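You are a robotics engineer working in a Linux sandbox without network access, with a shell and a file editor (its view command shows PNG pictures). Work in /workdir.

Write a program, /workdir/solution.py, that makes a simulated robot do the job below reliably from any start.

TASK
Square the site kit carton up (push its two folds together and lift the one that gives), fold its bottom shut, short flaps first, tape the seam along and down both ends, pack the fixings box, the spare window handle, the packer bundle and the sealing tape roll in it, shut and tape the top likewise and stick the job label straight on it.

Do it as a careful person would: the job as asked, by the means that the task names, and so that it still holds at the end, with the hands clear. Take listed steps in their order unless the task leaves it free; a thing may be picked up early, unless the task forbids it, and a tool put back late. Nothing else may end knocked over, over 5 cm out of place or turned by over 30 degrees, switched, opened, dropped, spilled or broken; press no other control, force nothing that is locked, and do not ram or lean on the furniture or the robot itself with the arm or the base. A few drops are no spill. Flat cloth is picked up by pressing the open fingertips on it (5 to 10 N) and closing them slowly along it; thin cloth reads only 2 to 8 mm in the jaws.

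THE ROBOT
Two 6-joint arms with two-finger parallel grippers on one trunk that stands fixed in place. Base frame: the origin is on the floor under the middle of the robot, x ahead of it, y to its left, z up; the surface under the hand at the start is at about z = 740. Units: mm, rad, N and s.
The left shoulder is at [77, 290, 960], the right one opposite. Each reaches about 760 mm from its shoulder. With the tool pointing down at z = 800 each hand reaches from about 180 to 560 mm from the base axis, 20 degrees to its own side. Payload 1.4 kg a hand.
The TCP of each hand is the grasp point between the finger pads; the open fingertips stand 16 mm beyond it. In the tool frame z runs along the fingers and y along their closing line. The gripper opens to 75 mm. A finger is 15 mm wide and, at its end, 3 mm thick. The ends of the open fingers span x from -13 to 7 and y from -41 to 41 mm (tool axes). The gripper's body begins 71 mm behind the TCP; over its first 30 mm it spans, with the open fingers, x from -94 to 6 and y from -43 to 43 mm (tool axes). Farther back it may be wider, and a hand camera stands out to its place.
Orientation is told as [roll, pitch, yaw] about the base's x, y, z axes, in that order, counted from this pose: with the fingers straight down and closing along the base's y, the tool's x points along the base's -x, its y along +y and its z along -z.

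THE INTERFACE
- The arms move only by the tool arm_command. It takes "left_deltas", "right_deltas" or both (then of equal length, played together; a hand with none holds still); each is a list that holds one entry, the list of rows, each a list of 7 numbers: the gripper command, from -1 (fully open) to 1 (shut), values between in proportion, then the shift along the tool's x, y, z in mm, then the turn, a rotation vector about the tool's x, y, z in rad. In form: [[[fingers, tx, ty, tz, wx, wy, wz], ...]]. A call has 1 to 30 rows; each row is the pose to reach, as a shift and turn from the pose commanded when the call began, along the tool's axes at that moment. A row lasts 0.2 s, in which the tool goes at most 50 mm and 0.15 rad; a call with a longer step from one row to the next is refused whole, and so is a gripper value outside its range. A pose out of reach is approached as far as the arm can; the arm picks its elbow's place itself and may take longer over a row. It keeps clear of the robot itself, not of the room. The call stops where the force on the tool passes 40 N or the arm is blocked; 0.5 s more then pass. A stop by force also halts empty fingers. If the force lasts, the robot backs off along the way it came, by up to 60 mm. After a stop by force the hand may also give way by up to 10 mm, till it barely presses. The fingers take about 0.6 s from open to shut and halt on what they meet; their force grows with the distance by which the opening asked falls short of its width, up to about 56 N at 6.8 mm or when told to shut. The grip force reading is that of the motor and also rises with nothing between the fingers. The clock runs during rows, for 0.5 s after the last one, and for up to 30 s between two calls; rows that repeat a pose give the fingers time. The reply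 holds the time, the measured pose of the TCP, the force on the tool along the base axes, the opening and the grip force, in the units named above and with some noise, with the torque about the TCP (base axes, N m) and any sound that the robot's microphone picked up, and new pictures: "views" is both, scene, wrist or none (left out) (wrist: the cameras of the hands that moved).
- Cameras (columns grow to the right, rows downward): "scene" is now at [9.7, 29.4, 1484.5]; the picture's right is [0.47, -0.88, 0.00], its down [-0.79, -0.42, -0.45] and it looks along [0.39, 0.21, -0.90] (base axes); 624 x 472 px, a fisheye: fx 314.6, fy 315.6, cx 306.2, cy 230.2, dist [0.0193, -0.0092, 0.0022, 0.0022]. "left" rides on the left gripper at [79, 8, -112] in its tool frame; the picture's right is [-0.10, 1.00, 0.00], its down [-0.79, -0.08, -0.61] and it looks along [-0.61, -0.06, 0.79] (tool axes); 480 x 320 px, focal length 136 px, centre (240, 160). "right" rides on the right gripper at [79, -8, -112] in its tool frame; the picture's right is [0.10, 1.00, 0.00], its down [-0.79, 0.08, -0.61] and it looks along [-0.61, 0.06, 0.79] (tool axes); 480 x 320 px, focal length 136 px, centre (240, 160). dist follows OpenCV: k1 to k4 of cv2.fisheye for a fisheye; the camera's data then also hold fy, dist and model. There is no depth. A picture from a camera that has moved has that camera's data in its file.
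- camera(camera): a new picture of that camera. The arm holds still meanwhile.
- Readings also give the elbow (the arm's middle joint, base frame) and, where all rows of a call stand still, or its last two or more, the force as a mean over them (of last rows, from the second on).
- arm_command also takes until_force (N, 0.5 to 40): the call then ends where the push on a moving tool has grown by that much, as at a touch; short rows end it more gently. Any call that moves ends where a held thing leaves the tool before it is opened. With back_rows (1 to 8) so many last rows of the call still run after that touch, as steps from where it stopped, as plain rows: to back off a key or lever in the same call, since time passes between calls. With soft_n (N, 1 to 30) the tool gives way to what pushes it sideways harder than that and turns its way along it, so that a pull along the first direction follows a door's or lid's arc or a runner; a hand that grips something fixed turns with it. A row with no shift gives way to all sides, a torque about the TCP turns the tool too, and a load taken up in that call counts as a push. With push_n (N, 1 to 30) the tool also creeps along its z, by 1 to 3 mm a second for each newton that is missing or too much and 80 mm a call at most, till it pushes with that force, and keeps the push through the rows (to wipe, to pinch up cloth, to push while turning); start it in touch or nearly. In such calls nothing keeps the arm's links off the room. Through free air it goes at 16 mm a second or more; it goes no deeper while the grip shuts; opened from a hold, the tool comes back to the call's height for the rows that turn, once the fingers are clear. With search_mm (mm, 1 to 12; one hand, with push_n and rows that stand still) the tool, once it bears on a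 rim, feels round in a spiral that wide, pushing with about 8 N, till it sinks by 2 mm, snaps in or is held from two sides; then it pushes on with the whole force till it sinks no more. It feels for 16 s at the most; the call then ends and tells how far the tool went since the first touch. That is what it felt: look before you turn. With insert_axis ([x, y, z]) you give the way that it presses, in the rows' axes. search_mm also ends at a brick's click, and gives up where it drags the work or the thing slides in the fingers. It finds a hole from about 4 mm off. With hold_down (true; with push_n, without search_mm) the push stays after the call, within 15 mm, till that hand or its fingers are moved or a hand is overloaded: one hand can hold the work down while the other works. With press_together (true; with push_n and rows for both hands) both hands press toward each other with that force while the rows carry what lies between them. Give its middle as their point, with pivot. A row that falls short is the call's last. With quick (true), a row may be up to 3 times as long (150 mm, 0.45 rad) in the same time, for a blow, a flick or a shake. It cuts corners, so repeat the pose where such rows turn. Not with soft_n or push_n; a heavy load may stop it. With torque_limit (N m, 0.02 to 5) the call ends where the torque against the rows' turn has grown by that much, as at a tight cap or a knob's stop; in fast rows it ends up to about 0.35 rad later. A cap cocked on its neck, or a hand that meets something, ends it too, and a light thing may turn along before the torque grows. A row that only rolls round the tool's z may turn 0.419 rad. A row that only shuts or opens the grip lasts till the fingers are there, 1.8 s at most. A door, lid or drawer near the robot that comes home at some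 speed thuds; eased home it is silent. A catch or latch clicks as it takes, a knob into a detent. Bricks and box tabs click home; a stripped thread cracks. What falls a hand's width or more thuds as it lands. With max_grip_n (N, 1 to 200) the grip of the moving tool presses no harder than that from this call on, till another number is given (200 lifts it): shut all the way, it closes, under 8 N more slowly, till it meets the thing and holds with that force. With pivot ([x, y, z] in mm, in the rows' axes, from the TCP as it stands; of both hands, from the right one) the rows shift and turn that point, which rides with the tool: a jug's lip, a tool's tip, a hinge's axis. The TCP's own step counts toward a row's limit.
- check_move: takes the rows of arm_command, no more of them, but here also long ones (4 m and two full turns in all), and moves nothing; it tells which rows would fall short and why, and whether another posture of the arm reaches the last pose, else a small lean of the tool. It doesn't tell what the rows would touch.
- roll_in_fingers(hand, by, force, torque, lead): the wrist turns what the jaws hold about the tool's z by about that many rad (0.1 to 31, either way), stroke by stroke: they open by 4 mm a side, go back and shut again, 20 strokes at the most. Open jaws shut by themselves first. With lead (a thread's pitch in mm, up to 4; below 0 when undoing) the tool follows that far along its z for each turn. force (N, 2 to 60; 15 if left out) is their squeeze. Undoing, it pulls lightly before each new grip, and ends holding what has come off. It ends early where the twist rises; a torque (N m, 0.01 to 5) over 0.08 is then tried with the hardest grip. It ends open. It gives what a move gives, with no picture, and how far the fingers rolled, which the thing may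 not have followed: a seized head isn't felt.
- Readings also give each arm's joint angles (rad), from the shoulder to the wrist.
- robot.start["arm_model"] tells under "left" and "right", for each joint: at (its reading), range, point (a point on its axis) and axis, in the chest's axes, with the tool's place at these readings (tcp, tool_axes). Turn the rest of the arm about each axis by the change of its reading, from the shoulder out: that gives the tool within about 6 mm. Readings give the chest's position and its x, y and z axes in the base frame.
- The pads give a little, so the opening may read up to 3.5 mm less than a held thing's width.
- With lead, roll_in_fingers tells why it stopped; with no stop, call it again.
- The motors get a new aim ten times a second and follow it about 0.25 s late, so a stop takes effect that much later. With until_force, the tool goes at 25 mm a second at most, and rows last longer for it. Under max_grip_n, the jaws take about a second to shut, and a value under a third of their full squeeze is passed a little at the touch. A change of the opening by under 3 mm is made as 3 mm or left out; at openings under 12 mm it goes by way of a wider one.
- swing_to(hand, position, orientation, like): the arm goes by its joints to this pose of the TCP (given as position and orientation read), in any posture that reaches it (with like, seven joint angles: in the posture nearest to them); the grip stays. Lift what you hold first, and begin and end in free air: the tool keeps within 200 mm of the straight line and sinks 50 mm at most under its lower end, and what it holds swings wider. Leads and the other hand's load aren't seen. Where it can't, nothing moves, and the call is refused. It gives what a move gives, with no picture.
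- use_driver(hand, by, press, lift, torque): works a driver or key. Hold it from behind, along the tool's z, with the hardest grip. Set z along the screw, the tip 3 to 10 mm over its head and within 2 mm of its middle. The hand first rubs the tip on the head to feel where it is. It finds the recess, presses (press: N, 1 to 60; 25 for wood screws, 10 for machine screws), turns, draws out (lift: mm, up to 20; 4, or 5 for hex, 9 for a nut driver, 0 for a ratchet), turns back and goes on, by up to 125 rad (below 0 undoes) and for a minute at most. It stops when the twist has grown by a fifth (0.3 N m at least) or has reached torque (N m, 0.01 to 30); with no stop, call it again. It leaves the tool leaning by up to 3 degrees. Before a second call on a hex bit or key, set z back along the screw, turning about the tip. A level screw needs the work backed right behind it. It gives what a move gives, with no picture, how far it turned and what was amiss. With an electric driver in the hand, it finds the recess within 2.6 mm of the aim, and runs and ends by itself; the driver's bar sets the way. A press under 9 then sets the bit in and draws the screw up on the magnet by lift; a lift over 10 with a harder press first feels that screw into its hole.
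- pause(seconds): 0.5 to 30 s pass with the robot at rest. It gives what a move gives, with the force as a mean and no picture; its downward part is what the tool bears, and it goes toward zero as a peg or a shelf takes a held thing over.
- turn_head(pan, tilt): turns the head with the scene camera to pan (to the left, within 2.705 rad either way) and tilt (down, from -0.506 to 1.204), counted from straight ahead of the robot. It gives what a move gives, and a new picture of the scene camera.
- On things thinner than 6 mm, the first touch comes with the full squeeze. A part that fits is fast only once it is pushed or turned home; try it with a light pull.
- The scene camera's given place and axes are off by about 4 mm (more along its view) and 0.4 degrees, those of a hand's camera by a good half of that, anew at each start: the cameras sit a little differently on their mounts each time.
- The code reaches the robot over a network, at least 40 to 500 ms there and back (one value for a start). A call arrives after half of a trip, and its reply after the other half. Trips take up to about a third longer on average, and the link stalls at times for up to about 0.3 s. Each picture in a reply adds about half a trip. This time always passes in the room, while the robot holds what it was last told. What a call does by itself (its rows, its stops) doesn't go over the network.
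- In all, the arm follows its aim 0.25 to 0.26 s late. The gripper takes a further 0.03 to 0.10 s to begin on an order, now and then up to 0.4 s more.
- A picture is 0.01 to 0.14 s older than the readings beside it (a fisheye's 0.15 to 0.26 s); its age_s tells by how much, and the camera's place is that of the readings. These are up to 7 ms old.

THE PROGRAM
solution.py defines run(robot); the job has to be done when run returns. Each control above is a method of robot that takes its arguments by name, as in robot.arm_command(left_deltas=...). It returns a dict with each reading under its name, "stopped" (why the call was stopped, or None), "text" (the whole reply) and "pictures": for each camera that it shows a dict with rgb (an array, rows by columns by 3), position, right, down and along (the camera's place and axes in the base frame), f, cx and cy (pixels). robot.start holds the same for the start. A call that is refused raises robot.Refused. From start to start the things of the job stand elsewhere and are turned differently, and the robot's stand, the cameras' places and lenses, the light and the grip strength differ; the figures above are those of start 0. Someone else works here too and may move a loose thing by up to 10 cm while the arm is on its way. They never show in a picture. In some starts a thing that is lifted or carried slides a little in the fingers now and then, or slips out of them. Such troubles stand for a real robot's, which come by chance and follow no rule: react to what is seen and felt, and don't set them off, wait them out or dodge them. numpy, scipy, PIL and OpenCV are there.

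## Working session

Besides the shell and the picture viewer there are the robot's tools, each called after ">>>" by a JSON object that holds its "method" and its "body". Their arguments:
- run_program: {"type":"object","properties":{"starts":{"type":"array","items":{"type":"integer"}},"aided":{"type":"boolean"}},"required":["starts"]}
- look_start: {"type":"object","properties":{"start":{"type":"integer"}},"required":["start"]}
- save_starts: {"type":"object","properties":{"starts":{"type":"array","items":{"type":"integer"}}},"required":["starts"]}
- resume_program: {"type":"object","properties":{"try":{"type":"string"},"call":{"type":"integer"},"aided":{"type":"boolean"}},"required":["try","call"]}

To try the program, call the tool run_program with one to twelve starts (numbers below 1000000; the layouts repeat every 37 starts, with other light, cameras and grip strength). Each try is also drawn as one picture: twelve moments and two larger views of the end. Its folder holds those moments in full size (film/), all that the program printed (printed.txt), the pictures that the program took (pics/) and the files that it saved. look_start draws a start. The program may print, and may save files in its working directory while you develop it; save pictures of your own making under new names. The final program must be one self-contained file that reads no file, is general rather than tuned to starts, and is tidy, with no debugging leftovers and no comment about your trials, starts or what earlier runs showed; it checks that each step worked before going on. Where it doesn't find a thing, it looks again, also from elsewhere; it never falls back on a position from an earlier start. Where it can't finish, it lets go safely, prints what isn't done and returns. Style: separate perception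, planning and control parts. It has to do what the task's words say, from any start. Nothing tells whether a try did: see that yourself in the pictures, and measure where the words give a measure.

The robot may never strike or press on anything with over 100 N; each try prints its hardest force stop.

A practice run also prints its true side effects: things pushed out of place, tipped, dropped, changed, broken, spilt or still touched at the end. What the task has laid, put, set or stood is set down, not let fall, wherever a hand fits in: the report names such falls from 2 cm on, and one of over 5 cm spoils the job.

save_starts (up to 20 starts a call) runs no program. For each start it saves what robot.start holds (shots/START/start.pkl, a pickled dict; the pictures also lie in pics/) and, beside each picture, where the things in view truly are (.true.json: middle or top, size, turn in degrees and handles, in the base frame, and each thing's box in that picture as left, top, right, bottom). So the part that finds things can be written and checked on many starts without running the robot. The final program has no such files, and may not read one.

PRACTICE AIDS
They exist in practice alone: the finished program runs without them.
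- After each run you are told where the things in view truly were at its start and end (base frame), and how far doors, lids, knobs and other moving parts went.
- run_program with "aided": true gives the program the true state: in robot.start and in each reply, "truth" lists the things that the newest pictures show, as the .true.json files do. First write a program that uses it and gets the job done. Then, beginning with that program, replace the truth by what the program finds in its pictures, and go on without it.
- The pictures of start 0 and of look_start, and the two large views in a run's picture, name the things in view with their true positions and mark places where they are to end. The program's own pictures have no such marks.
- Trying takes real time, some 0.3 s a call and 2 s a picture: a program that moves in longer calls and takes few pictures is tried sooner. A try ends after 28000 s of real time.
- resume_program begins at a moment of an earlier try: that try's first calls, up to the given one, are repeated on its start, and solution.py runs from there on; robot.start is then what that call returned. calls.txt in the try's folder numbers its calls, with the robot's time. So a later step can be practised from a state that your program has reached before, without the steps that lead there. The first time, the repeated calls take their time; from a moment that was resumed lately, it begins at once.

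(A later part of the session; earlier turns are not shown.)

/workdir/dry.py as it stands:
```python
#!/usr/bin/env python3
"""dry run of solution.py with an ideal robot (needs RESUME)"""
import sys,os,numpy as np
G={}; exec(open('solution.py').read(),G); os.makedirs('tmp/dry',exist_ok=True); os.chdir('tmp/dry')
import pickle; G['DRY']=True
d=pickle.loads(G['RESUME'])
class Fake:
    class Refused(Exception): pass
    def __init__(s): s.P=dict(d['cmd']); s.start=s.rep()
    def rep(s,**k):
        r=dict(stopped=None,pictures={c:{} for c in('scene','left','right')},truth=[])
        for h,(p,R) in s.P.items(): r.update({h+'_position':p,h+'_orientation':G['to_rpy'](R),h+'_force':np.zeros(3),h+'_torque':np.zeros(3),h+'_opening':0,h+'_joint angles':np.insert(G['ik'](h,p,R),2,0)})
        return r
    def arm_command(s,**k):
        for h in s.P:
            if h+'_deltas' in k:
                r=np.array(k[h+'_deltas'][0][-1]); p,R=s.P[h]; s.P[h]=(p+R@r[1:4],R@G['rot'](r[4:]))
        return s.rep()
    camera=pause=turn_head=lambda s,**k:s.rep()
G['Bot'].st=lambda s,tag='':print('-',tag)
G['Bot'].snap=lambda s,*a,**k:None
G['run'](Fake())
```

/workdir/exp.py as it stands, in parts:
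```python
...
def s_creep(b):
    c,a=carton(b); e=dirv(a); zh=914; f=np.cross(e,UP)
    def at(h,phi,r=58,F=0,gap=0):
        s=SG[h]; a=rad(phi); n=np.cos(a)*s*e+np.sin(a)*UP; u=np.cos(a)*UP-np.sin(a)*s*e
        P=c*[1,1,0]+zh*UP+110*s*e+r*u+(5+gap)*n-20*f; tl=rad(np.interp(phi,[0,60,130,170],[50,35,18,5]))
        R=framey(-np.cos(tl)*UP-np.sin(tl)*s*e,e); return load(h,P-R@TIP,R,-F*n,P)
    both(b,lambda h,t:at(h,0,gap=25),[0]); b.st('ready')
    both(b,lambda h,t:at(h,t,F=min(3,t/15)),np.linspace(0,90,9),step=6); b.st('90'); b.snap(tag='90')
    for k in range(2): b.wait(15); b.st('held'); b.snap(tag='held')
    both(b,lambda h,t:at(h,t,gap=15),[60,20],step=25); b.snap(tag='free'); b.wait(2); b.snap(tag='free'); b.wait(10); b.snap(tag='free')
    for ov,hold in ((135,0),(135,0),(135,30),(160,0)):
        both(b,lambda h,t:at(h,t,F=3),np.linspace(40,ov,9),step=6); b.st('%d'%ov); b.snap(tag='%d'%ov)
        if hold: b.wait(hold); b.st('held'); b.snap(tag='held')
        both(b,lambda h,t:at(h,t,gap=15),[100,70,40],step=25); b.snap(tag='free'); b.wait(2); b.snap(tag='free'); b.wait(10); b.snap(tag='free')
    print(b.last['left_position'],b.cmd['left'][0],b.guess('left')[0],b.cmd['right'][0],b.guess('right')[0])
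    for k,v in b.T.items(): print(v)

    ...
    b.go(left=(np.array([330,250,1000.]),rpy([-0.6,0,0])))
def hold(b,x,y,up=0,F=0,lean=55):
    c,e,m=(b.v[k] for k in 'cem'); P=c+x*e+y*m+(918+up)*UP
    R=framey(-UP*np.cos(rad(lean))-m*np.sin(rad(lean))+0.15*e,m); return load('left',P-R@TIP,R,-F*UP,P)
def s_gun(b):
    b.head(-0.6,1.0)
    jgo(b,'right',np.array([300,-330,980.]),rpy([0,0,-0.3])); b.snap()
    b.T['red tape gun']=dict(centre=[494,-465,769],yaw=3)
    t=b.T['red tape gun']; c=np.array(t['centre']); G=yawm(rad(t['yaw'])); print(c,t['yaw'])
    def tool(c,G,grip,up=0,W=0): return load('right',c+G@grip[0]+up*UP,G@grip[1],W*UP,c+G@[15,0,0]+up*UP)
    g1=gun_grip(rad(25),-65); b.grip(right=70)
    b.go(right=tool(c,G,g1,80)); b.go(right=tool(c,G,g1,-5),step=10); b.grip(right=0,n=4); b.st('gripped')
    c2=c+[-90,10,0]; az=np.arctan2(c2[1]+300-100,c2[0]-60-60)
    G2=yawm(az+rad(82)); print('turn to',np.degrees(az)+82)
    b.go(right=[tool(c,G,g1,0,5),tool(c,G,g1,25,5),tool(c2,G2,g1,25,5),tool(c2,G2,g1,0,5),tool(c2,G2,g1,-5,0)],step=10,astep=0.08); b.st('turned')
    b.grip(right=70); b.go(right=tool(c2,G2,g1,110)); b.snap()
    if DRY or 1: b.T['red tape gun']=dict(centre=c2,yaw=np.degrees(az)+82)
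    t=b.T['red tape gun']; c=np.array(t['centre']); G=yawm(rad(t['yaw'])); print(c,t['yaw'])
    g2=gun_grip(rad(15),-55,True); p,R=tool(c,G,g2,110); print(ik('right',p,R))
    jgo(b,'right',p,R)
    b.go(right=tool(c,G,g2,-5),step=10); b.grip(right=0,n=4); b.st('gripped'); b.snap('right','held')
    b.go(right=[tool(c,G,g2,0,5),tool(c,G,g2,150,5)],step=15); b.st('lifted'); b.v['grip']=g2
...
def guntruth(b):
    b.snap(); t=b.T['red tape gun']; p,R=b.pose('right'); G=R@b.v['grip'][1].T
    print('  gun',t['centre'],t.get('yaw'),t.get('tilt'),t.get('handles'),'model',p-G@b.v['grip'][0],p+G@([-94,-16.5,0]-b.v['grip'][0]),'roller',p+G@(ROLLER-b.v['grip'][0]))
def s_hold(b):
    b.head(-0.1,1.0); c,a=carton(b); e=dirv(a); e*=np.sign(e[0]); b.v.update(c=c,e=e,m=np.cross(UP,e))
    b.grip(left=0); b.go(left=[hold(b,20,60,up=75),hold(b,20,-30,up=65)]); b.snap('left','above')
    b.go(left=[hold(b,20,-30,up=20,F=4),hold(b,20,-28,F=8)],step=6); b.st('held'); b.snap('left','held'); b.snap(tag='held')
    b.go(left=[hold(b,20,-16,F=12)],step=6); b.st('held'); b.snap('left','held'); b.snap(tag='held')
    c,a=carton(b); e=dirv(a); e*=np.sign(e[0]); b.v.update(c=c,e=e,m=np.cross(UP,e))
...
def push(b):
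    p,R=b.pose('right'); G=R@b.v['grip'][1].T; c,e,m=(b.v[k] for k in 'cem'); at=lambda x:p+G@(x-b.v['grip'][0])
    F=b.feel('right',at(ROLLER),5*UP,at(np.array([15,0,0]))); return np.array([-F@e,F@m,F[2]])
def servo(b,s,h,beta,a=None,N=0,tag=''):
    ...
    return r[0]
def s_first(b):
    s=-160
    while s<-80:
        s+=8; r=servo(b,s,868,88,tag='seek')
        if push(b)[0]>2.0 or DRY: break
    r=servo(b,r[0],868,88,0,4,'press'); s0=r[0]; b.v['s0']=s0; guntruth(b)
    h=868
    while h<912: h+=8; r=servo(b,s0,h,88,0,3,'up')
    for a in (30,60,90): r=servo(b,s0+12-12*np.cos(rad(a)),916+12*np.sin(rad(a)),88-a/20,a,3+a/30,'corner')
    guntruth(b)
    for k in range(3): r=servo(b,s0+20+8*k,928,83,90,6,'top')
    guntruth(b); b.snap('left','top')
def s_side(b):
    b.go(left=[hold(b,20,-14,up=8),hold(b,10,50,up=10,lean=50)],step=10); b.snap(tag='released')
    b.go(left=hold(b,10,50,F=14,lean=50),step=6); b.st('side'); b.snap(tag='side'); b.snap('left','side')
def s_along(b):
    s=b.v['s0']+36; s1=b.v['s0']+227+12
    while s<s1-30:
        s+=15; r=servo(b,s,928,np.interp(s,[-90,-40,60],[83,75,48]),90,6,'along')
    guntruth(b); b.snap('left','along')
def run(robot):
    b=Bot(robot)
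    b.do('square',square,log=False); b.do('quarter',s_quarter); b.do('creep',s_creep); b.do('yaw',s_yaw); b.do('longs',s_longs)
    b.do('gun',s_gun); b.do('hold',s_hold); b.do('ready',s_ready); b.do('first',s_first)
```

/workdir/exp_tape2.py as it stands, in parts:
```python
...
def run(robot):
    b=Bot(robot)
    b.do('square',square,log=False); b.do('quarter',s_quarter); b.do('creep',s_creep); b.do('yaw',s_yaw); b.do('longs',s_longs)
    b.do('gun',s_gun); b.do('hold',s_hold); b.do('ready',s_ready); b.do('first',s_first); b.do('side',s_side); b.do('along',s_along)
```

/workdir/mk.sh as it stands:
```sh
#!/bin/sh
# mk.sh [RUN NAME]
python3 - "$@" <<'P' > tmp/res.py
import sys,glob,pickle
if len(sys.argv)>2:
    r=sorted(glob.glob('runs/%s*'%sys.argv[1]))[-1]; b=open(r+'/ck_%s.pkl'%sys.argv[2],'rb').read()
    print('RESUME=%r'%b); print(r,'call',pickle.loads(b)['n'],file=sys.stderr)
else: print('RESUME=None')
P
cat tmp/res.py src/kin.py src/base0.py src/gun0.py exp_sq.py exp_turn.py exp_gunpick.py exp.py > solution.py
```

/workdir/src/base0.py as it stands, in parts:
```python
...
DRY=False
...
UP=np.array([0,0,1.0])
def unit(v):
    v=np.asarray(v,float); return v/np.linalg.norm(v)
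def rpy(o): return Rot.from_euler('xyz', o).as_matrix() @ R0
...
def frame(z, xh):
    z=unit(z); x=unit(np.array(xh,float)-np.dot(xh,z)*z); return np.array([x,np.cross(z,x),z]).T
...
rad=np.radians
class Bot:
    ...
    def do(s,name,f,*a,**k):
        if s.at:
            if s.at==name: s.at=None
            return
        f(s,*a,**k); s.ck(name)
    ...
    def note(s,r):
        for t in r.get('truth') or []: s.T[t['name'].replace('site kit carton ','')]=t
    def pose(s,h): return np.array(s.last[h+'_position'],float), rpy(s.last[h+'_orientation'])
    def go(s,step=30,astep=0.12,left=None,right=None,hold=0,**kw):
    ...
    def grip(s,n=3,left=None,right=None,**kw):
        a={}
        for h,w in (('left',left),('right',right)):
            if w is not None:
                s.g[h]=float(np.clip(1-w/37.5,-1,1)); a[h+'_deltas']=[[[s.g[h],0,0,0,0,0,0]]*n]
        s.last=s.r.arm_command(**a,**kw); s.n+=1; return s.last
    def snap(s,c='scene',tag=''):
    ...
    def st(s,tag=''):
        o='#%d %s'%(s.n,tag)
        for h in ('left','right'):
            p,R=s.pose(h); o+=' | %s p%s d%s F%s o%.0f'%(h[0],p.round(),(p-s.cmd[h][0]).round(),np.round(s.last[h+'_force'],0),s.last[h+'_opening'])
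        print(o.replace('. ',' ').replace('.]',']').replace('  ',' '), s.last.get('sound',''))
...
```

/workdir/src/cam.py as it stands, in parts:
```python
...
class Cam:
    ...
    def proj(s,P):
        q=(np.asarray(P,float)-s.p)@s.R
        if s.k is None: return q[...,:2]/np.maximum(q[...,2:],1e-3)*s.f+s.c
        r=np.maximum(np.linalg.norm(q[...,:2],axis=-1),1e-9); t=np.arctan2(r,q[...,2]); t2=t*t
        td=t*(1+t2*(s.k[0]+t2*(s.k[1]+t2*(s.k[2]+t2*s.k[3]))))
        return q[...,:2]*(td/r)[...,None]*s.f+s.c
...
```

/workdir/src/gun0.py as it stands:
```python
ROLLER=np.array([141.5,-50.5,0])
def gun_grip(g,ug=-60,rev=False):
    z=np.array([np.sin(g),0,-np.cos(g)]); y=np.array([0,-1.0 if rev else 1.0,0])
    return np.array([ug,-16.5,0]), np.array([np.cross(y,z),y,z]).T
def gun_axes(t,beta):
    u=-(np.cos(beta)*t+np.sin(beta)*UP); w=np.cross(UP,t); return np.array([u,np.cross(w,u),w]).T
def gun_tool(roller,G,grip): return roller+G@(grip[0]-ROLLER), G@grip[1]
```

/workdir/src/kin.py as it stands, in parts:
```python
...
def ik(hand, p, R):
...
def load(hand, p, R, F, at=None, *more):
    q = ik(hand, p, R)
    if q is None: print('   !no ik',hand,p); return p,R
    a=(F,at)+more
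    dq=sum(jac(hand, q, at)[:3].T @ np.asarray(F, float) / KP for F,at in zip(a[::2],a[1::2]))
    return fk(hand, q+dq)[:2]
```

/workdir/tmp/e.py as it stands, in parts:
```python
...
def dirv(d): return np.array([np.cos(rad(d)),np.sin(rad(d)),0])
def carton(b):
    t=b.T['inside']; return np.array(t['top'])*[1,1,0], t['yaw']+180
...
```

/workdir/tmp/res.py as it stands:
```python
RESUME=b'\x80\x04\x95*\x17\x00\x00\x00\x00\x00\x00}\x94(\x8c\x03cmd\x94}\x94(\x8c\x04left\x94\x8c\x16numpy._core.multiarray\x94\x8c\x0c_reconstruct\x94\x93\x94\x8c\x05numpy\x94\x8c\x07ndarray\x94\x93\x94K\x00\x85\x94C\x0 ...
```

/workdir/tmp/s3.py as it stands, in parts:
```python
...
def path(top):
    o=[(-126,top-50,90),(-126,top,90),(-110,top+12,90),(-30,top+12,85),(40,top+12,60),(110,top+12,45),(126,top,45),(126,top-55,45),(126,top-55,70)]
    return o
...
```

```bash
cd /workdir; head -24 runs/036_start3/printed.txt | cut -c1-200; rm -f tmp/m.png; ./sheet.py 036 4 1.25 all 190,60,490,300
```

```text
#113 above [left] in[414. -11. 906.]/171 bbf=53 fbf=53 lbf=88 rbf=88 lw=88
#114 held | l p[424 -31 934] d[ 6 -19 53] F[-1 -1 9] o0 | r p[ 378 -502 915] d[ -6 -4 -22] F[-0 0 -6] o22 
#115 held [left] in[415.  -6. 906.]/171 bbf=90 lbf=89 fbf=77 rbf=89 lw=88
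#116 held [scene] in[415.  -6. 906.]/171 bbf=90 lbf=89 fbf=77 rbf=89 lw=88
#117 held | l p[425 -27 933] d[ 11 -36 71] F[ 1 -4 14] o0 | r p[ 378 -502 916] d[ -6 -4 -21] F[ 1 -0 -5] o22 
#118 held [left] in[415.  -3. 906.]/171 bbf=90 lbf=90 fbf=77 rbf=90 lw=88
#119 held [scene] in[415.  -3. 906.]/171 bbf=90 lbf=90 fbf=77 rbf=90 lw=88
== ck hold 119
#121 side | l p[425 -26 933] d[ 11 -35 71] F[ 0 -4 13] o0 | r p[ 486 -106 1130] d[ 1 -5 -50] F[-1 -1 -6] o22 
#122  [scene] in[416.  -2. 906.]/171 bbf=90 lbf=90 fbf=78 rbf=90 lw=88
  gun [528.0, -115.0, 1088.0] -10.0 89 [[468.0, -105.0, 1161.0]] model [ 526.49 -113.22 1090.  ] [ 466.65 -102.86 1163.62] roller [ 551.9  -118.25  942.01]
#123 behind | l p[425 -26 933] d[ 11 -35 71] F[ 1 -4 13] o0 | r p[ 600 -32 1073] d[ 1 -3 -34] F[-8 -1 -7] o22 
#124  [scene] in[416.  -2. 906.]/171 bbf=90 lbf=90 fbf=78 rbf=90 lw=88
  gun [624.0, -35.0, 1013.0] -8.0 90 [[602.0, -32.0, 1106.0]] model [ 620.18  -34.34 1018.84] [ 597.56  -31.34 1111.51] roller [580.02 -26.94 874.26]
#125 behind [left] in[416.  -2. 906.]/171 bbf=90 lbf=90 fbf=78 rbf=90 lw=88
== ck ready 125
  #126 seek aim -152 868 b88 | at [-154.   -1.  858.] b88 roll0 yaw0 push [ 0.1 -0.6  1.5] L [425. -26. 933.] 
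  #127 seek aim -144 868 b88 | at [-150.   -1.  864.] b88 roll0 yaw-0 push [ 0.3 -0.5  1.1] L [425. -26. 933.] 
  #128 seek aim -136 868 b88 | at [-141.   -1.  864.] b88 roll0 yaw-0 push [ 0.2 -0.4  1.1] L [425. -26. 933.] 
  #129 seek aim -128 868 b88 | at [-133.    0.  865.] b88 roll-0 yaw-1 push [ 0.1 -0.6  1.1] L [425. -26. 933.] 
  #130 seek aim -120 868 b88 | at [-125.    0.  866.] b88 roll-0 yaw-1 push [ 0.1 -0.6  1.1] L [425. -25. 933.] 
  #131 seek aim -112 868 b88 | at [-117.    1.  866.] b88 roll-0 yaw-1 push [ 0.2 -0.8  1. ] L [425. -25. 933.] 
  #132 seek aim -104 868 b88 | at [-116.    0.  868.] b86 roll-0 yaw-0 push [ 0.6 -0.5  1. ] L [425. -25. 933.] 
  #133 seek aim -96 868 b88 | at [-115.   -0.  869.] b85 roll-0 yaw0 push [ 1.  -0.2  0.5] L [425. -25. 933.] 
```

View /workdir/tmp/m.png

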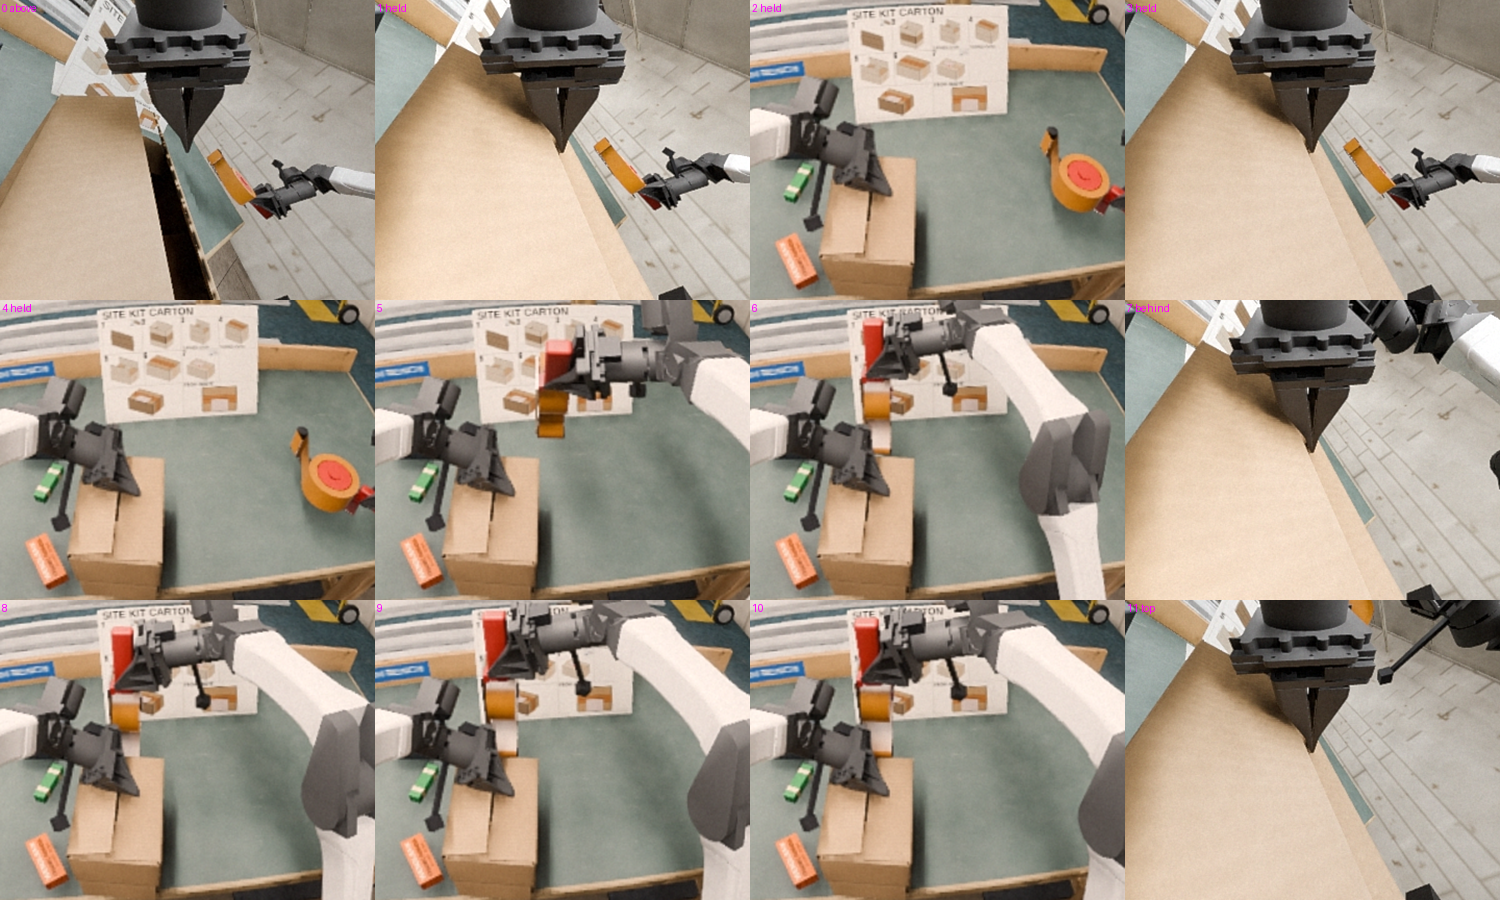

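```bash
cd /workdir; cat > tmp/hd.py <<'E'
import pickle, numpy as np, cv2, sys, glob
from PIL import Image
sys.path.insert(0,'/workdir/src'); RESUME=None
from cam import Cam
exec(open('/workdir/src/kin.py').read()); exec(open('/workdir/src/base0.py').read())
def LOG(r): return pickle.load(open(sorted(glob.glob('/workdir/runs/%s*'%r))[-1]+'/log.pkl','rb'))
E
python3 - <<'E'
exec(open('tmp/hd.py').read())
L=LOG('036')
for i in (0,1,3,11):
    l=L[i]['last']; R=rpy(l['left_orientation']); print(i,R[:,2],np.degrees(np.arccos(-R[2,2])),R[:,1],np.array(l['left_position'])+R@[-3,0,16],l['left_joint angles'],ik('left',*L[i]['cmd']['left']))
ims=[]
for i in (0,3):
    e=L[i]; c=Cam(e['pic']); im=cv2.resize(e['pic']['rgb'],None,fx=2,fy=2,interpolation=cv2.INTER_CUBIC)
    T={t['name'].replace('site kit carton ',''):t for t in e['truth']}
    for n in ('front bottom flap','back bottom flap'):
        t=T[n]; print(t); ax=np.array(t['axis']); pv=np.array(t['pivot']); u=unit(np.array(t['centre'])-pv)
        P=np.array([pv+a*110*ax+r*u+3*UP for a,r in ((1,0),(1,74),(-1,74),(-1,0))]); 
        S=np.vstack([P[k]+(P[(k+1)%4]-P[k])*np.linspace(0,1,30)[:,None] for k in range(4)])
        for uv in c.proj(S): 
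            if np.abs(uv).max()<1000: cv2.circle(im,tuple((uv*2).astype(int)),1,(255,0,255),-1)
    ims.append(im[:500,150:850])
Image.fromarray(np.hstack(ims)).save('tmp/m.png')
E
```

```text
0 [ 0.02 -0.83 -0.56] 56.07918940078054 [ 0.3   0.54 -0.79] [426.28 -42.33 989.75] [0.457, 0.536, 0.0, 1.37, 0.634, 0.744, 0.435] [0.46 0.55 1.36 0.63 0.75 0.43]
1 [ 0.02 -0.83 -0.56] 55.820195551461474 [ 0.29  0.54 -0.79] [427.09 -44.68 926.27] [0.461, 0.595, 0.0, 1.531, 0.414, 0.749, 0.44] [0.45 0.66 1.57 0.46 0.85 0.4 ]
3 [ 0.02 -0.83 -0.56] 56.03832217026529 [ 0.3   0.54 -0.79] [428.04 -40.52 925.02] [0.45, 0.597, 0.0, 1.536, 0.417, 0.738, 0.428] [0.43 0.67 1.59 0.51 0.88 0.36]
11 [ 0.01 -0.83 -0.55] 56.29105949408928 [ 0.3   0.53 -0.79] [427.45 -38.27 924.68] [0.445, 0.597, 0.0, 1.541, 0.419, 0.73, 0.421] [0.43 0.67 1.59 0.51 0.88 0.36]
{'name': 'site kit carton front bottom flap', 'centre': [421.0, 35.0, 935.0], 'handles': [[453.0, 6.0, 953.0]], 'moves': 'turns', 'axis': [0.99, -0.15, 0.0], 'pivot': [426.0, 65.0, 912.0], 'now': 53.0, 'shut_open': [90.0, 0.0]}
{'name': 'site kit carton back bottom flap', 'centre': [403.0, -56.0, 935.0], 'handles': [[371.0, -27.0, 953.0]], 'moves': 'turns', 'axis': [-0.99, 0.15, 0.0], 'pivot': [398.0, -86.0, 912.0], 'now': 53.1, 'shut_open': [90.0, 0.0]}
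{'name': 'site kit carton front bottom flap', 'centre': [421.0, 36.0, 920.0], 'handles': [[452.0, 2.0, 926.0]], 'moves': 'turns', 'axis': [0.99, -0.15, 0.0], 'pivot': [427.0, 73.0, 912.0], 'now': 77.9, 'shut_open': [90.0, 0.0]}
{'name': 'site kit carton back bottom flap', 'centre': [405.0, -40.0, 912.0], 'handles': [[374.0, -5.0, 912.0]], 'moves': 'turns', 'axis': [-0.99, 0.15, 0.0], 'pivot': [399.0, -78.0, 912.0], 'now': 90.3, 'shut_open': [90.0, 0.0]}
```

View /workdir/tmp/m.png

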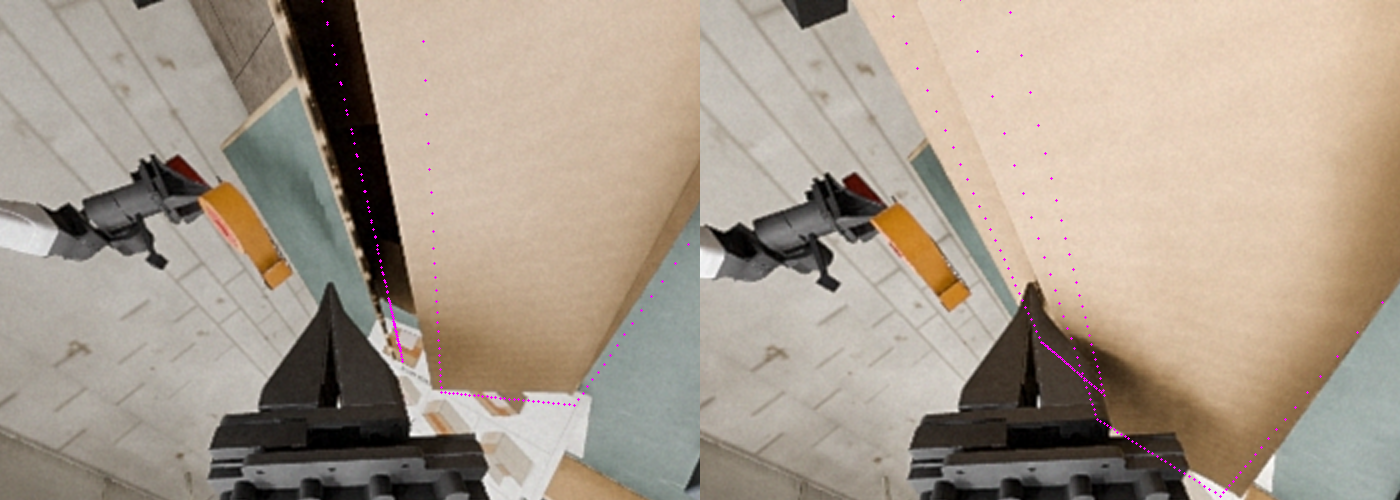

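```bash
cd /workdir; python3 - <<'E'
s=open('exp.py').read()
a=s.index('def hold('); b=s.index('def s_gun')
s=s[:a]+'''def hold(b,x,y,up=0,F=0,lean=82):
    c,e,m=(b.v[k] for k in 'cem'); P=c+x*e+y*m+(916+up)*UP
    R=frame(-UP*np.cos(rad(lean))-m*np.sin(rad(lean))+0.15*e,-UP); return load('left',P-R@[6,0,14],R,-F*UP,P+20*m*(y<0))
'''+s[b:]
a=s.index('    b.grip(left=0); b.go(left=[hold(b,20,60'); b=s.index("    c,a=carton(b); e=dirv(a); e*=np.sign(e[0]); b.v.update(c=c,e=e,m=np.cross(UP,e))\ndef s_ready")
s=s[:a]+'''    b.grip(left=0); b.go(left=[hold(b,20,80,up=75),hold(b,20,-28,up=65)]); b.snap('left','above')
    b.go(left=[hold(b,20,-28,up=20,F=4),hold(b,20,-28,F=12)],step=6); b.st('held'); b.snap('left','held'); b.snap(tag='held')
'''+s[b:]
s=s.replace('hold(b,20,-14,up=8),hold(b,10,50,up=10,lean=50)','hold(b,20,-28,up=12),hold(b,10,55,up=12)').replace('hold(b,10,50,F=14,lean=50)','hold(b,10,55,F=12)')
a=s.index('def s_first'); b=s.index('def s_side')
s=s[:a]+'''def s_first(b):
    s=-160
    while s<-80:
        s+=8; r=servo(b,s,868,88,tag='seek')
        if push(b)[0]>1.0 or DRY: break
    r=servo(b,r[0],868,88,0,4,'press'); s0=r[0]; b.v['s0']=s0; guntruth(b)
    h=868
    while h<908: h+=8; r=servo(b,s0,h,88,0,3,'up')
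    for a in (30,60,90): r=servo(b,s0+12-12*np.cos(rad(a)),916+14*np.sin(rad(a)),88-a/20,a,2+a/30,'corner')
    guntruth(b)
    for k in range(3): r=servo(b,s0+20+8*k,928,83,90,6,'top')
    guntruth(b); b.snap('left','top')
'''+s[b:]
s=s.replace("b.do('first',s_first)","b.do('first',s_first); b.do('side',s_side); b.do('along',s_along)")
open('exp.py','w').write(s)
E
./mk.sh 034 gun; ./dry.py | grep '!' | head -30
```

```text
   !margin right -0.09 [ 580.11  -35.09 1091.56]runs/034_start3 call 109
```

>>> {"method": "resume_program", "body": {"try": "runs/034_start3", "call": 109, "aided": true}}

```text
start 3: the program ran to its end; ended at 413 s after 57 calls; force stops 0; side effects: site gun is still touched; site carton back bottom is still touched; site carton front bottom is still touched; picture: runs/037_start3/film.png
truly, at the start (base frame, mm): fixings box middle [391.0, 160.0, 756.0], turned 27.0 degrees; site kit carton inside top [413.0, -34.0, 818.0], turned -91.0 degrees; spare window handle middle [500.0, 365.0, 749.0], turned 68.0 degrees; packer bundle middle [597.0, 163.0, 752.0], turned 154.0 degrees; sealing tape roll middle [398.0, 319.0, 750.0], turned -102.0 degrees; job label middle [707.0, 185.0, 815.0], turned -100.0 degrees; site kit carton front bottom flap middle [369.0, -33.0, 742.0], turned to 0.0 degrees (shut 90.0, open 0.0); site kit carton left bottom flap middle [373.0, 2.0, 748.0], turned to 0.0 degrees (shut 90.0, open 0.0); site kit carton back bottom flap middle [367.0, -183.0, 751.0], turned to 0.0 degrees (shut 90.0, open 0.0); site kit carton left wall middle [456.0, 1.0, 748.0], turned to 2.0 degrees (shut 90.0, open 0.0); site kit carton back wall middle [453.0, -184.0, 751.0], turned to 178.0 degrees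 (shut 90.0, open 0.0); site kit carton front top flap middle [541.0, -35.0, 742.0], turned to 0.0 degrees (shut 90.0, open 0.0); site kit carton left top flap middle [538.0, 0.0, 748.0], turned to 0.0 degrees (shut 90.0, open 0.0); site kit carton back top flap middle [540.0, -185.0, 751.0], turned to 0.0 degrees (shut 90.0, open 0.0)
truly, at the end (base frame, mm): site kit carton middle [403.0, 175.0, 864.0], turned 143.0 degrees; site kit carton inside top [357.0, 114.0, 906.0], turned 143.0 degrees; spare window handle middle [500.0, 365.0, 749.0], turned 68.0 degrees; sealing tape roll middle [398.0, 319.0, 750.0], turned -102.0 degrees; job label middle [707.0, 185.0, 815.0], turned -100.0 degrees; site kit carton left bottom flap middle [415.0, 73.0, 908.0], turned to 90.0 degrees (shut 90.0, open 0.0); site kit carton left wall middle [444.0, 49.0, 864.0], turned to 87.4 degrees (shut 90.0, open 0.0); red tape gun middle [244.0, 22.0, 1001.0], turned -24.0 degrees; site kit carton back bottom flap middle [329.0, 87.0, 912.0], turned to 90.3 degrees (shut 90.0, open 0.0); site kit carton front bottom flap middle [380.0, 145.0, 914.0], turned to 87.9 degrees (shut 90.0, open 0.0); site kit carton back wall middle [306.0, 56.0, 864.0], turned to 92.6 degrees (shut 90.0, open 0.0); site kit carton left top flap middle [444.0, 49.0, 781.0], turned to 0.1 degrees (shut 90.0, open 0.0); site kit carton right bottom flap middle [295.0, 158.0, 909.0], turned to 90.0 degrees (shut 90.0, open 0.0); site kit carton back top flap middle [306.0, 56.0, 778.0], turned to -0.5 degrees (shut 90.0, open 0.0); site kit carton right wall middle [265.0, 182.0, 864.0], turned to 87.4 degrees (shut 90.0, open 0.0); site kit carton right top flap middle [265.0, 183.0, 782.0], turned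 to 0.0 degrees (shut 90.0, open 0.0)
truly, parts that move: site kit carton front bottom flap turns from 90 (shut) to 0 (open) degrees: 0 at the start, 0 to 87.9 on the way, 87.9 at the end; site kit carton left bottom flap turns from 90 (shut) to 0 (open) degrees: 0 at the start, 0 to 90 on the way, 90 at the end; site kit carton back bottom flap turns from 90 (shut) to 0 (open) degrees: 0 at the start, 0 to 90.3 on the way, 90.3 at the end; site kit carton left wall turns from 90 (shut) to 0 (open) degrees: 2 at the start, 2 to 87.4 on the way, 87.4 at the end; site kit carton back wall turns from 90 (shut) to 0 (open) degrees: 178 at the start, 91.7 to 178 on the way, 92.6 at the end; site kit carton front top flap turns from 90 (shut) to 0 (open) degrees: 0 at the start, 0 to 1 on the way, 1 at the end; site kit carton left top flap turns from 90 (shut) to 0 (open) degrees: 0 at the start, 0 to 0.1 on the way, 0.1 at the end; site kit carton back top flap turns from 90 (shut) to 0 (open) degrees: 0 at the start, -0.6 to 0.6 on the way, -0.5 at the end
  -6.  917.] b82 roll1 yaw1 push [ 2.5  0.3 -4.7] L [428. -29. 929.] 
  #144 top aim -84 928 b83 | at [-108.   -4.  918.] b81 roll1 yaw2 push [ 3.3  0.3 -4.7] L [428. -29. 929.] 
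  #145 top aim -76 928 b83 | at [-107.   -3.  918.] b80 roll1 yaw2 push [ 4.3  0.1 -4.2] L [428. -29. 929.] 
#146  [scene] in[415. -13. 906.]/171 bbf=90 fbf=86 rbf=90
  gun [553.0, -40.0, 1066.0] -17.0 89 [[519.0, -31.0, 1155.0]] model [ 545.13  -35.05 1066.34] [ 513.32  -27.39 1155.99] roller [520.15 -32.62 918.21]
#147 top [left] in[415. -13. 906.]/171 bbf=90 fbf=86 rbf=90
== ck first 147
#149 released [scene] in[379.  75. 906.]/163 bbf=78 fbf=78 rbf=89
#150 side | l p[432 48 928] d[ 15 -17 60] F[ 0 -3 13] o0 | r p[ 497 -26 1098] d[ 16 -10 -16] F[ 4 0 -3] o22 
#151 side [scene] in[379.  76. 906.]/163 bbf=90 fbf=86 rbf=90
#152 side [left] in[379.  76. 906.]/163 bbf=90 fbf=86 rbf=90
== ck side 152
  #153 along aim -61 928 b78 | at [-50. -13. 889.] b84 roll5 yaw2 push [ 2.6  0.8 -1.1] L [432.  48. 928.] 
  #154 along aim -46 928 b76 | at [-49. -11. 891.] b80 roll5 yaw4 push [ 3.5  1.5 -2.2] L [432.  48. 928.] 
   NOTE heard snap
  #155 along aim -31 928 b73 | at [-37.  -9. 891.] b76 roll5 yaw4 push [ 4.3  1.7 -2.5] L [431.  48. 928.] snap
  #156 along aim -16 928 b69 | at [-20.  -8. 892.] b73 roll5 yaw4 push [ 4.3  2.8 -4.4] L [430.  48. 928.] 
  #157 along aim -1 928 b65 | at [ -6.  -8. 895.] b68 roll5 yaw5 push [ 4.5  3.2 -5.1] L [428.  48. 928.] 
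  #158 along aim 14 928 b61 | at [  1. -10. 897.] b63 roll5 yaw6 push [ 5.   3.4 -5.6] L [425.  48. 927.] 
  #159 along aim 29 928 b56 | at [ 10. -14. 902.] b58 roll5 yaw6 push [ 5.   4.2 -6.5] L [422.  48. 927.] 
  #160 along aim 44 928 b52 | at [ 18. -17. 908.] b53 roll5 yaw7 push [ 5.5  4.2 -6.5] L [420.  48. 927.] 
  #161 along aim 59 928 b48 | at [ 32. -16. 912.] b48 roll5 yaw7 push [ 5.3  4.6 -7.2] L [417.  49. 927.] 
  #162 along aim 74 928 b48 | at [146.  -8. 850.] b61 roll9 yaw-4 push [-0.3  1.5 -4. ] L [418.  49. 927.] 
  #163 along aim 89 928 b48 | at [141. -10. 856.] b58 roll10 yaw-3 push [ 0.3 -0.9  0.4] L [418.  49. 927.] 
  #164 along aim 104 928 b48 | at [142. -10. 863.] b56 roll9 yaw-2 push [ 0.7 -1.5  1.4] L [418.  49. 927.] 
#165  [scene] in[357. 114. 906.]/143 bbf=90 fbf=87 rbf=90
  gun [244.0, 22.0, 1001.0] -24.0 76 [[176.0, 44.0, 1064.0]] model [ 239.42   26.6  1006.63] [ 175.34   45.27 1074.85] roller [272.83  -0.7  862.72]
#166 along [left] in[357. 114. 906.]/143 lbf=90 lw=87 bbf=90 fbf=87 rbf=90
== ck along 166
```

```bash
cd /workdir; head -44 runs/037_start3/printed.txt | cut -c1-130 | grep -v seek; rm -f tmp/m.png; ./sheet.py 037 4 1.25 2,4,6,7,8,9,10,11 190,60,490,300
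```

```text
#113 above [left] in[414. -11. 906.]/171 bbf=53 fbf=53 lbf=88 rbf=88
#114 held | l p[428 -29 929] d[ 24 -16 72] F[ 0 1 12] o0 | r p[ 378 -502 916] d[ -6 -4 -22] F[ 1 0 -5] o22 
#115 held [left] in[415. -13. 906.]/171 bbf=90 lbf=90 fbf=86 rbf=90
#116 held [scene] in[415. -13. 906.]/171 bbf=90 fbf=86 rbf=90
== ck hold 116
#118 side | l p[428 -29 929] d[ 24 -17 72] F[-1 1 13] o0 | r p[ 485 -116 1129] d[ 1 -4 -49] F[ 0 0 -5] o22 
#119  [scene] in[415. -13. 906.]/171 bbf=90 fbf=86 rbf=90
  gun [527.0, -124.0, 1088.0] -10.0 89 [[467.0, -115.0, 1161.0]] model [ 525.92 -123.   1089.64] [ 466.03 -112.49 1163.2 ] roller 
#120 behind | l p[428 -29 929] d[ 24 -16 72] F[ 0 -0 12] o0 | r p[ 599 -42 1074] d[ -0 -3 -31] F[-9 -2 -8] o22 
#121  [scene] in[415. -13. 906.]/171 bbf=90 fbf=86 rbf=90
  gun [623.0, -47.0, 1009.0] -13.0 90 [[602.0, -44.0, 1101.0]] model [ 619.64  -44.7  1020.57] [ 596.41  -41.85 1113.09] roller [5
#122 behind [left] in[415. -13. 906.]/171 bbf=90 fbf=86 rbf=90
== ck ready 122
  #132 press aim -116 868 b88 | at [-112.    3.  878.] b88 roll-0 yaw-0 push [ 3.8  0.4 -1.2] L [428. -29. 929.] 
#133  [scene] in[415. -13. 906.]/171 bbf=90 fbf=86 rbf=90
  gun [579.0, -40.0, 1022.0] -2.0 90 [[557.0, -38.0, 1114.0]] model [ 570.11  -35.97 1021.37] [ 549.68  -33.57 1114.56] roller [52
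  #134 up aim -112 876 b88 | at [-113.    1.  879.] b88 roll-0 yaw-0 push [ 3.  -0.  -0.5] L [428. -29. 929.] 
  #135 up aim -112 884 b88 | at [-113.    1.  889.] b88 roll-0 yaw0 push [ 2.9  0.2 -0.9] L [428. -29. 929.] 
  #136 up aim -112 892 b88 | at [-113.    1.  898.] b87 roll-0 yaw0 push [ 3.   0.2 -1.2] L [428. -29. 929.] 
  #137 up aim -112 900 b88 | at [-113.   -0.  908.] b87 roll-1 yaw0 push [ 3.   0.4 -1.4] L [428. -29. 929.] 
  #138 up aim -112 908 b88 | at [-108.    0.  918.] b88 roll-1 yaw-0 push [ 2.6  0.6 -1.7] L [428. -29. 929.] 
  #139 corner aim -111 923 b86 | at [-109.   -1.  919.] b88 roll-0 yaw-0 push [ 2.3 -0.  -2.4] L [428. -29. 929.] 
  #140 corner aim -106 928 b85 | at [-109.   -3.  919.] b86 roll1 yaw0 push [ 2.3 -0.1 -2.3] L [428. -29. 929.] rip
  #141 corner aim -100 930 b84 | at [-109.   -6.  918.] b84 roll1 yaw1 push [ 1.8  0.  -3.2] L [428. -29. 929.] 
#142  [scene] in[415. -13. 906.]/171 bbf=90 fbf=86 rbf=90
  gun [565.0, -42.0, 1064.0] -20.0 89 [[537.0, -36.0, 1155.0]] model [ 556.92  -39.07 1064.11] [ 531.09  -32.73 1155.77] roller [5
  #143 top aim -92 928 b83 | at [-109.   -6.  917.] b82 roll1 yaw1 push [ 2.5  0.3 -4.7] L [428. -29. 929.] 
  #144 top aim -84 928 b83 | at [-108.   -4.  918.] b81 roll1 yaw2 push [ 3.3  0.3 -4.7] L [428. -29. 929.] 
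  #145 top aim -76 928 b83 | at [-107.   -3.  918.] b80 roll1 yaw2 push [ 4.3  0.1 -4.2] L [428. -29. 929.] 
#146  [scene] in[415. -13. 906.]/171 bbf=90 fbf=86 rbf=90
  gun [553.0, -40.0, 1066.0] -17.0 89 [[519.0, -31.0, 1155.0]] model [ 545.13  -35.05 1066.34] [ 513.32  -27.39 1155.99] roller [5
#147 top [left] in[415. -13. 906.]/171 bbf=90 fbf=86 rbf=90
== ck first 147
#149 released [scene] in[379.  75. 906.]/163 bbf=78 fbf=78 rbf=89
#150 side | l p[432 48 928] d[ 15 -17 60] F[ 0 -3 13] o0 | r p[ 497 -26 1098] d[ 16 -10 -16] F[ 4 0 -3] o22 
```

View /workdir/tmp/m.png

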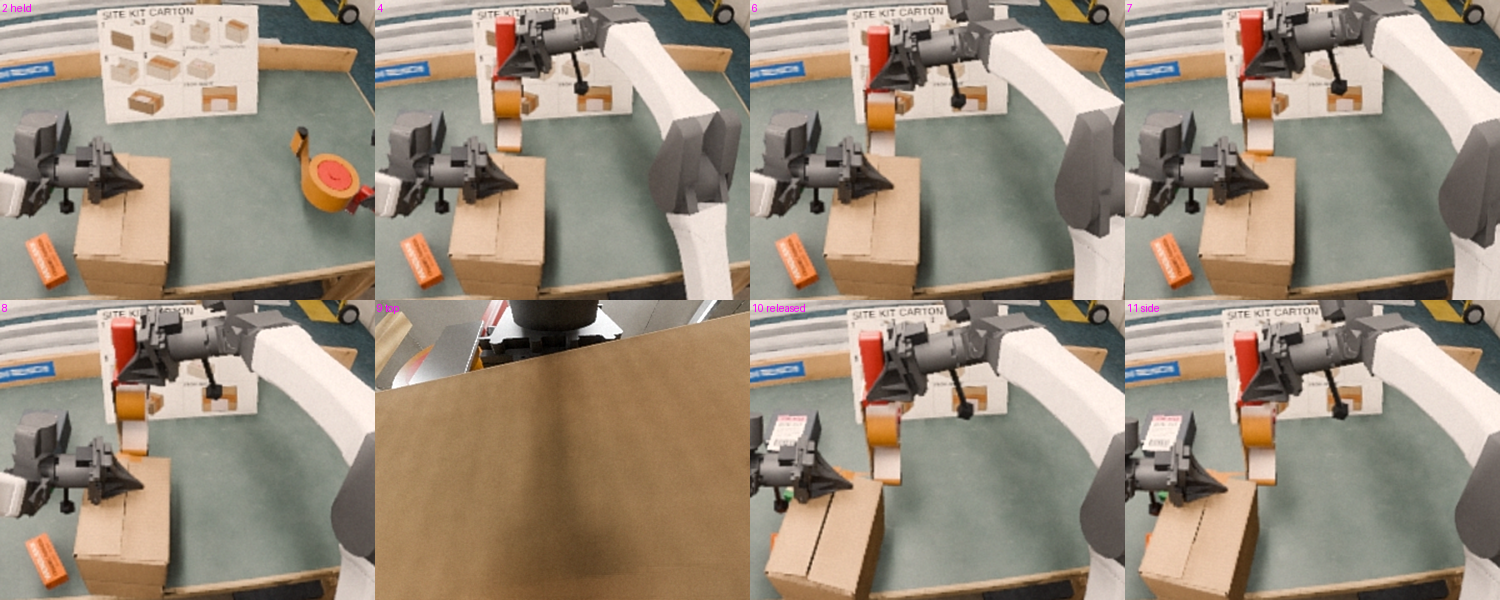

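```bash
cd /workdir; python3 - <<'E'
s=open('exp.py').read()
a=s.index('def s_first'); b=s.index('def s_side')
s=s[:a]+'''def s_first(b):
    s=-160
    while s<-80:
        s+=8; r=servo(b,s,868,88,tag='seek')
        if push(b)[0]>1.0 or DRY: break
    r=servo(b,r[0],868,88,0,4,'press'); s0=r[0]; b.v['s0']=s0
    h=868
    while h<950 and r[0]<s0+11: h+=6; r=servo(b,s0+max(0,r[0]-s0),h,88,0,3.5,'up')
    guntruth(b); b.v['h0']=h0=r[2]-2
    for k in range(4): r=servo(b,s0+24+8*k,h0,85,90,3+k,'top')
    guntruth(b)
'''+s[b:]
s=s.replace("servo(b,s,928,np","servo(b,s,b.v['h0'],np").replace("s=b.v['s0']+36","s=b.v['s0']+48")
open('exp.py','w').write(s)
E
./mk.sh 037 ready
```

```text
runs/037_start3 call 122
```

>>> {"method": "resume_program", "body": {"try": "runs/037_start3", "call": 122, "aided": true}}

```text
start 3: the program ran to its end; ended at 412 s after 42 calls; force stops 0; side effects: site carton front bottom is still touched; site gun is still touched; picture: runs/038_start3/film.png
truly, at the start (base frame, mm): fixings box middle [391.0, 160.0, 756.0], turned 27.0 degrees; site kit carton inside top [413.0, -34.0, 818.0], turned -91.0 degrees; spare window handle middle [500.0, 365.0, 749.0], turned 68.0 degrees; packer bundle middle [597.0, 163.0, 752.0], turned 154.0 degrees; sealing tape roll middle [398.0, 319.0, 750.0], turned -102.0 degrees; job label middle [707.0, 185.0, 815.0], turned -100.0 degrees; site kit carton front bottom flap middle [369.0, -33.0, 742.0], turned to 0.0 degrees (shut 90.0, open 0.0); site kit carton left bottom flap middle [373.0, 2.0, 748.0], turned to 0.0 degrees (shut 90.0, open 0.0); site kit carton back bottom flap middle [367.0, -183.0, 751.0], turned to 0.0 degrees (shut 90.0, open 0.0); site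 kit carton left wall middle [456.0, 1.0, 748.0], turned to 2.0 degrees (shut 90.0, open 0.0); site kit carton back wall middle [453.0, -184.0, 751.0], turned to 178.0 degrees (shut 90.0, open 0.0); site kit carton front top flap middle [541.0, -35.0, 742.0], turned to 0.0 degrees (shut 90.0, open 0.0); site kit carton left top flap middle [538.0, 0.0, 748.0], turned to 0.0 degrees (shut 90.0, open 0.0); site kit carton back top flap middle [540.0, -185.0, 751.0], turned to 0.0 degrees (shut 90.0, open 0.0)
truly, at the end (base frame, mm): site kit carton middle [427.0, 63.0, 864.0], turned 171.0 degrees; fixings box middle [390.0, 162.0, 756.0], turned 24.0 degrees; spare window handle middle [500.0, 365.0, 749.0], turned 68.0 degrees; packer bundle middle [597.0, 163.0, 752.0], turned 154.0 degrees; sealing tape roll middle [398.0, 319.0, 750.0], turned -102.0 degrees; job label middle [707.0, 185.0, 815.0], turned -100.0 degrees; site kit carton front bottom flap middle [421.0, 25.0, 912.0], turned to 90.3 degrees (shut 90.0, open 0.0); red tape gun middle [264.0, 12.0, 1062.0], turned -10.0 degrees; site kit carton back bottom flap middle [405.0, -51.0, 912.0], turned to 90.1 degrees (shut 90.0, open 0.0); site kit carton front top flap middle [427.0, 61.0, 778.0], turned to 2.3 degrees (shut 90.0, open 0.0); label feeder middle [732.0, 181.0, 777.0], turned -100.0 degrees
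truly, parts that move: site kit carton front bottom flap turns from 90 (shut) to 0 (open) degrees: 0 at the start, 0 to 90.3 on the way, 90.3 at the end; site kit carton left bottom flap turns from 90 (shut) to 0 (open) degrees: 0 at the start, 0 to 90 on the way, 90 at the end; site kit carton back bottom flap turns from 90 (shut) to 0 (open) degrees: 0 at the start, 0 to 90.3 on the way, 90.1 at the end; site kit carton left wall turns from 90 (shut) to 0 (open) degrees: 2 at the start, 2 to 2 on the way, 2 at the end; site kit carton back wall turns from 90 (shut) to 0 (open) degrees: 178 at the start, 91.7 to 178 on the way, 91.7 at the end; site kit carton front top flap turns from 90 (shut) to 0 (open) degrees: 0 at the start, 0 to 2.3 on the way, 2.3 at the end; site kit carton left top flap turns from 90 (shut) to 0 (open) degrees: 0 at the start, 0 to 0.1 on the way, 0.1 at the end; site kit carton back top flap turns from 90 (shut) to 0 (open) degrees: 0 at the start, 0 to 0 on the way, 0 at the end
.96  -31.97 1066.36] [ 525.78  -31.97 1161.45] roller [471.7  -23.51 929.89]
  #142 top aim -89 928 b85 | at [-76.  -0. 928.] b88 roll-0 yaw-1 push [-0.6  0.2 -4.2] L [428. -29. 929.] 
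  #143 top aim -81 928 b85 | at [-76.  -2. 926.] b86 roll-0 yaw-1 push [-0.4 -0.2 -4.2] L [428. -29. 929.] rip
  #144 top aim -73 928 b85 | at [-75.  -2. 926.] b85 roll-0 yaw-0 push [-0.  -0.2 -5.1] L [428. -29. 929.] 
  #145 top aim -65 928 b85 | at [-73.  -2. 925.] b85 roll-0 yaw0 push [ 0.3 -0.1 -5.8] L [428. -29. 928.] 
#146  [scene] in[415. -13. 906.]/171 bbf=90 fbf=90 rbf=90
  gun [530.0, -35.0, 1071.0] -9.0 90 [[503.0, -31.0, 1163.0]] model [ 523.42  -32.18 1070.63] [ 498.32  -28.24 1162.62] roller [487.14 -26.31 924.95]
== ck first 146
#148 released [scene] in[415. -13. 906.]/171 fbf=90 bbf=90 rbf=90
#149 side | l p[436 51 928] d[ 19 -14 61] F[-1 -0 12] o0 | r p[ 502 -28 1124] d[ 3 -1 -0] F[ 1 -0 1] o22 
#150 side [scene] in[415. -13. 906.]/171 fbf=90 bbf=90 rbf=90
#151 side [left] in[415. -13. 906.]/171 fbf=90 bbf=90 rbf=90 ftf=2
== ck side 151
  #152 along aim -50 928 b77 | at [-54.  -2. 925.] b77 roll-0 yaw0 push [ 0.1  0.3 -6.7] L [436.  51. 928.] rip
  #153 along aim -35 928 b74 | at [-40.  -1. 926.] b74 roll0 yaw0 push [ 0.3  0.2 -5.8] L [436.  51. 928.] rip
  #154 along aim -20 928 b70 | at [-23.  -1. 927.] b70 roll0 yaw0 push [ 0.2  0.1 -6. ] L [436.  51. 928.] rip
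  #155 along aim -5 928 b65 | at [ -8.   0. 927.] b66 roll0 yaw0 push [ 0.1  0.4 -6.1] L [436.  51. 928.] rip
  #156 along aim 10 928 b61 | at [  7.  -0. 927.] b62 roll0 yaw0 push [ 0.2  0.1 -5.7] L [436.  51. 928.] 
  #157 along aim 25 928 b57 | at [ 23.   1. 928.] b58 roll0 yaw0 push [ 0.1  0.  -5.9] L [436.  51. 928.] rip
  #158 along aim 40 928 b53 | at [ 38.  -0. 928.] b54 roll0 yaw0 push [ 0.6 -0.6 -5. ] L [435.  51. 928.] rip
  #159 along aim 55 928 b49 | at [ 55.   1. 927.] b50 roll-0 yaw0 push [ 0.   0.1 -6. ] L [435.  51. 928.] rip
  #160 along aim 70 928 b48 | at [ 69.   1. 927.] b49 roll-0 yaw0 push [ 0.  -0.  -5.9] L [435.  51. 928.] rip
  #161 along aim 85 928 b48 | at [ 83.   1. 927.] b48 roll0 yaw0 push [ 1.6 -1.7 -4.1] L [435.  51. 928.] 
  #162 along aim 100 928 b48 | at [102.   3. 927.] b49 roll0 yaw-0 push [ 1.5 -1.2 -4.7] L [435.  51. 928.] rip
#163  [scene] fbf=90 bbf=90 ftf=2
  gun [264.0, 12.0, 1062.0] -10.0 87 [[187.0, 24.0, 1116.0]] model [ 259.12   14.42 1066.31] [ 185.38   25.75 1125.83] roller [314.27   5.6  926.84]
#164 along [left] fbf=90 bbf=90 ftf=2
== ck along 164
```

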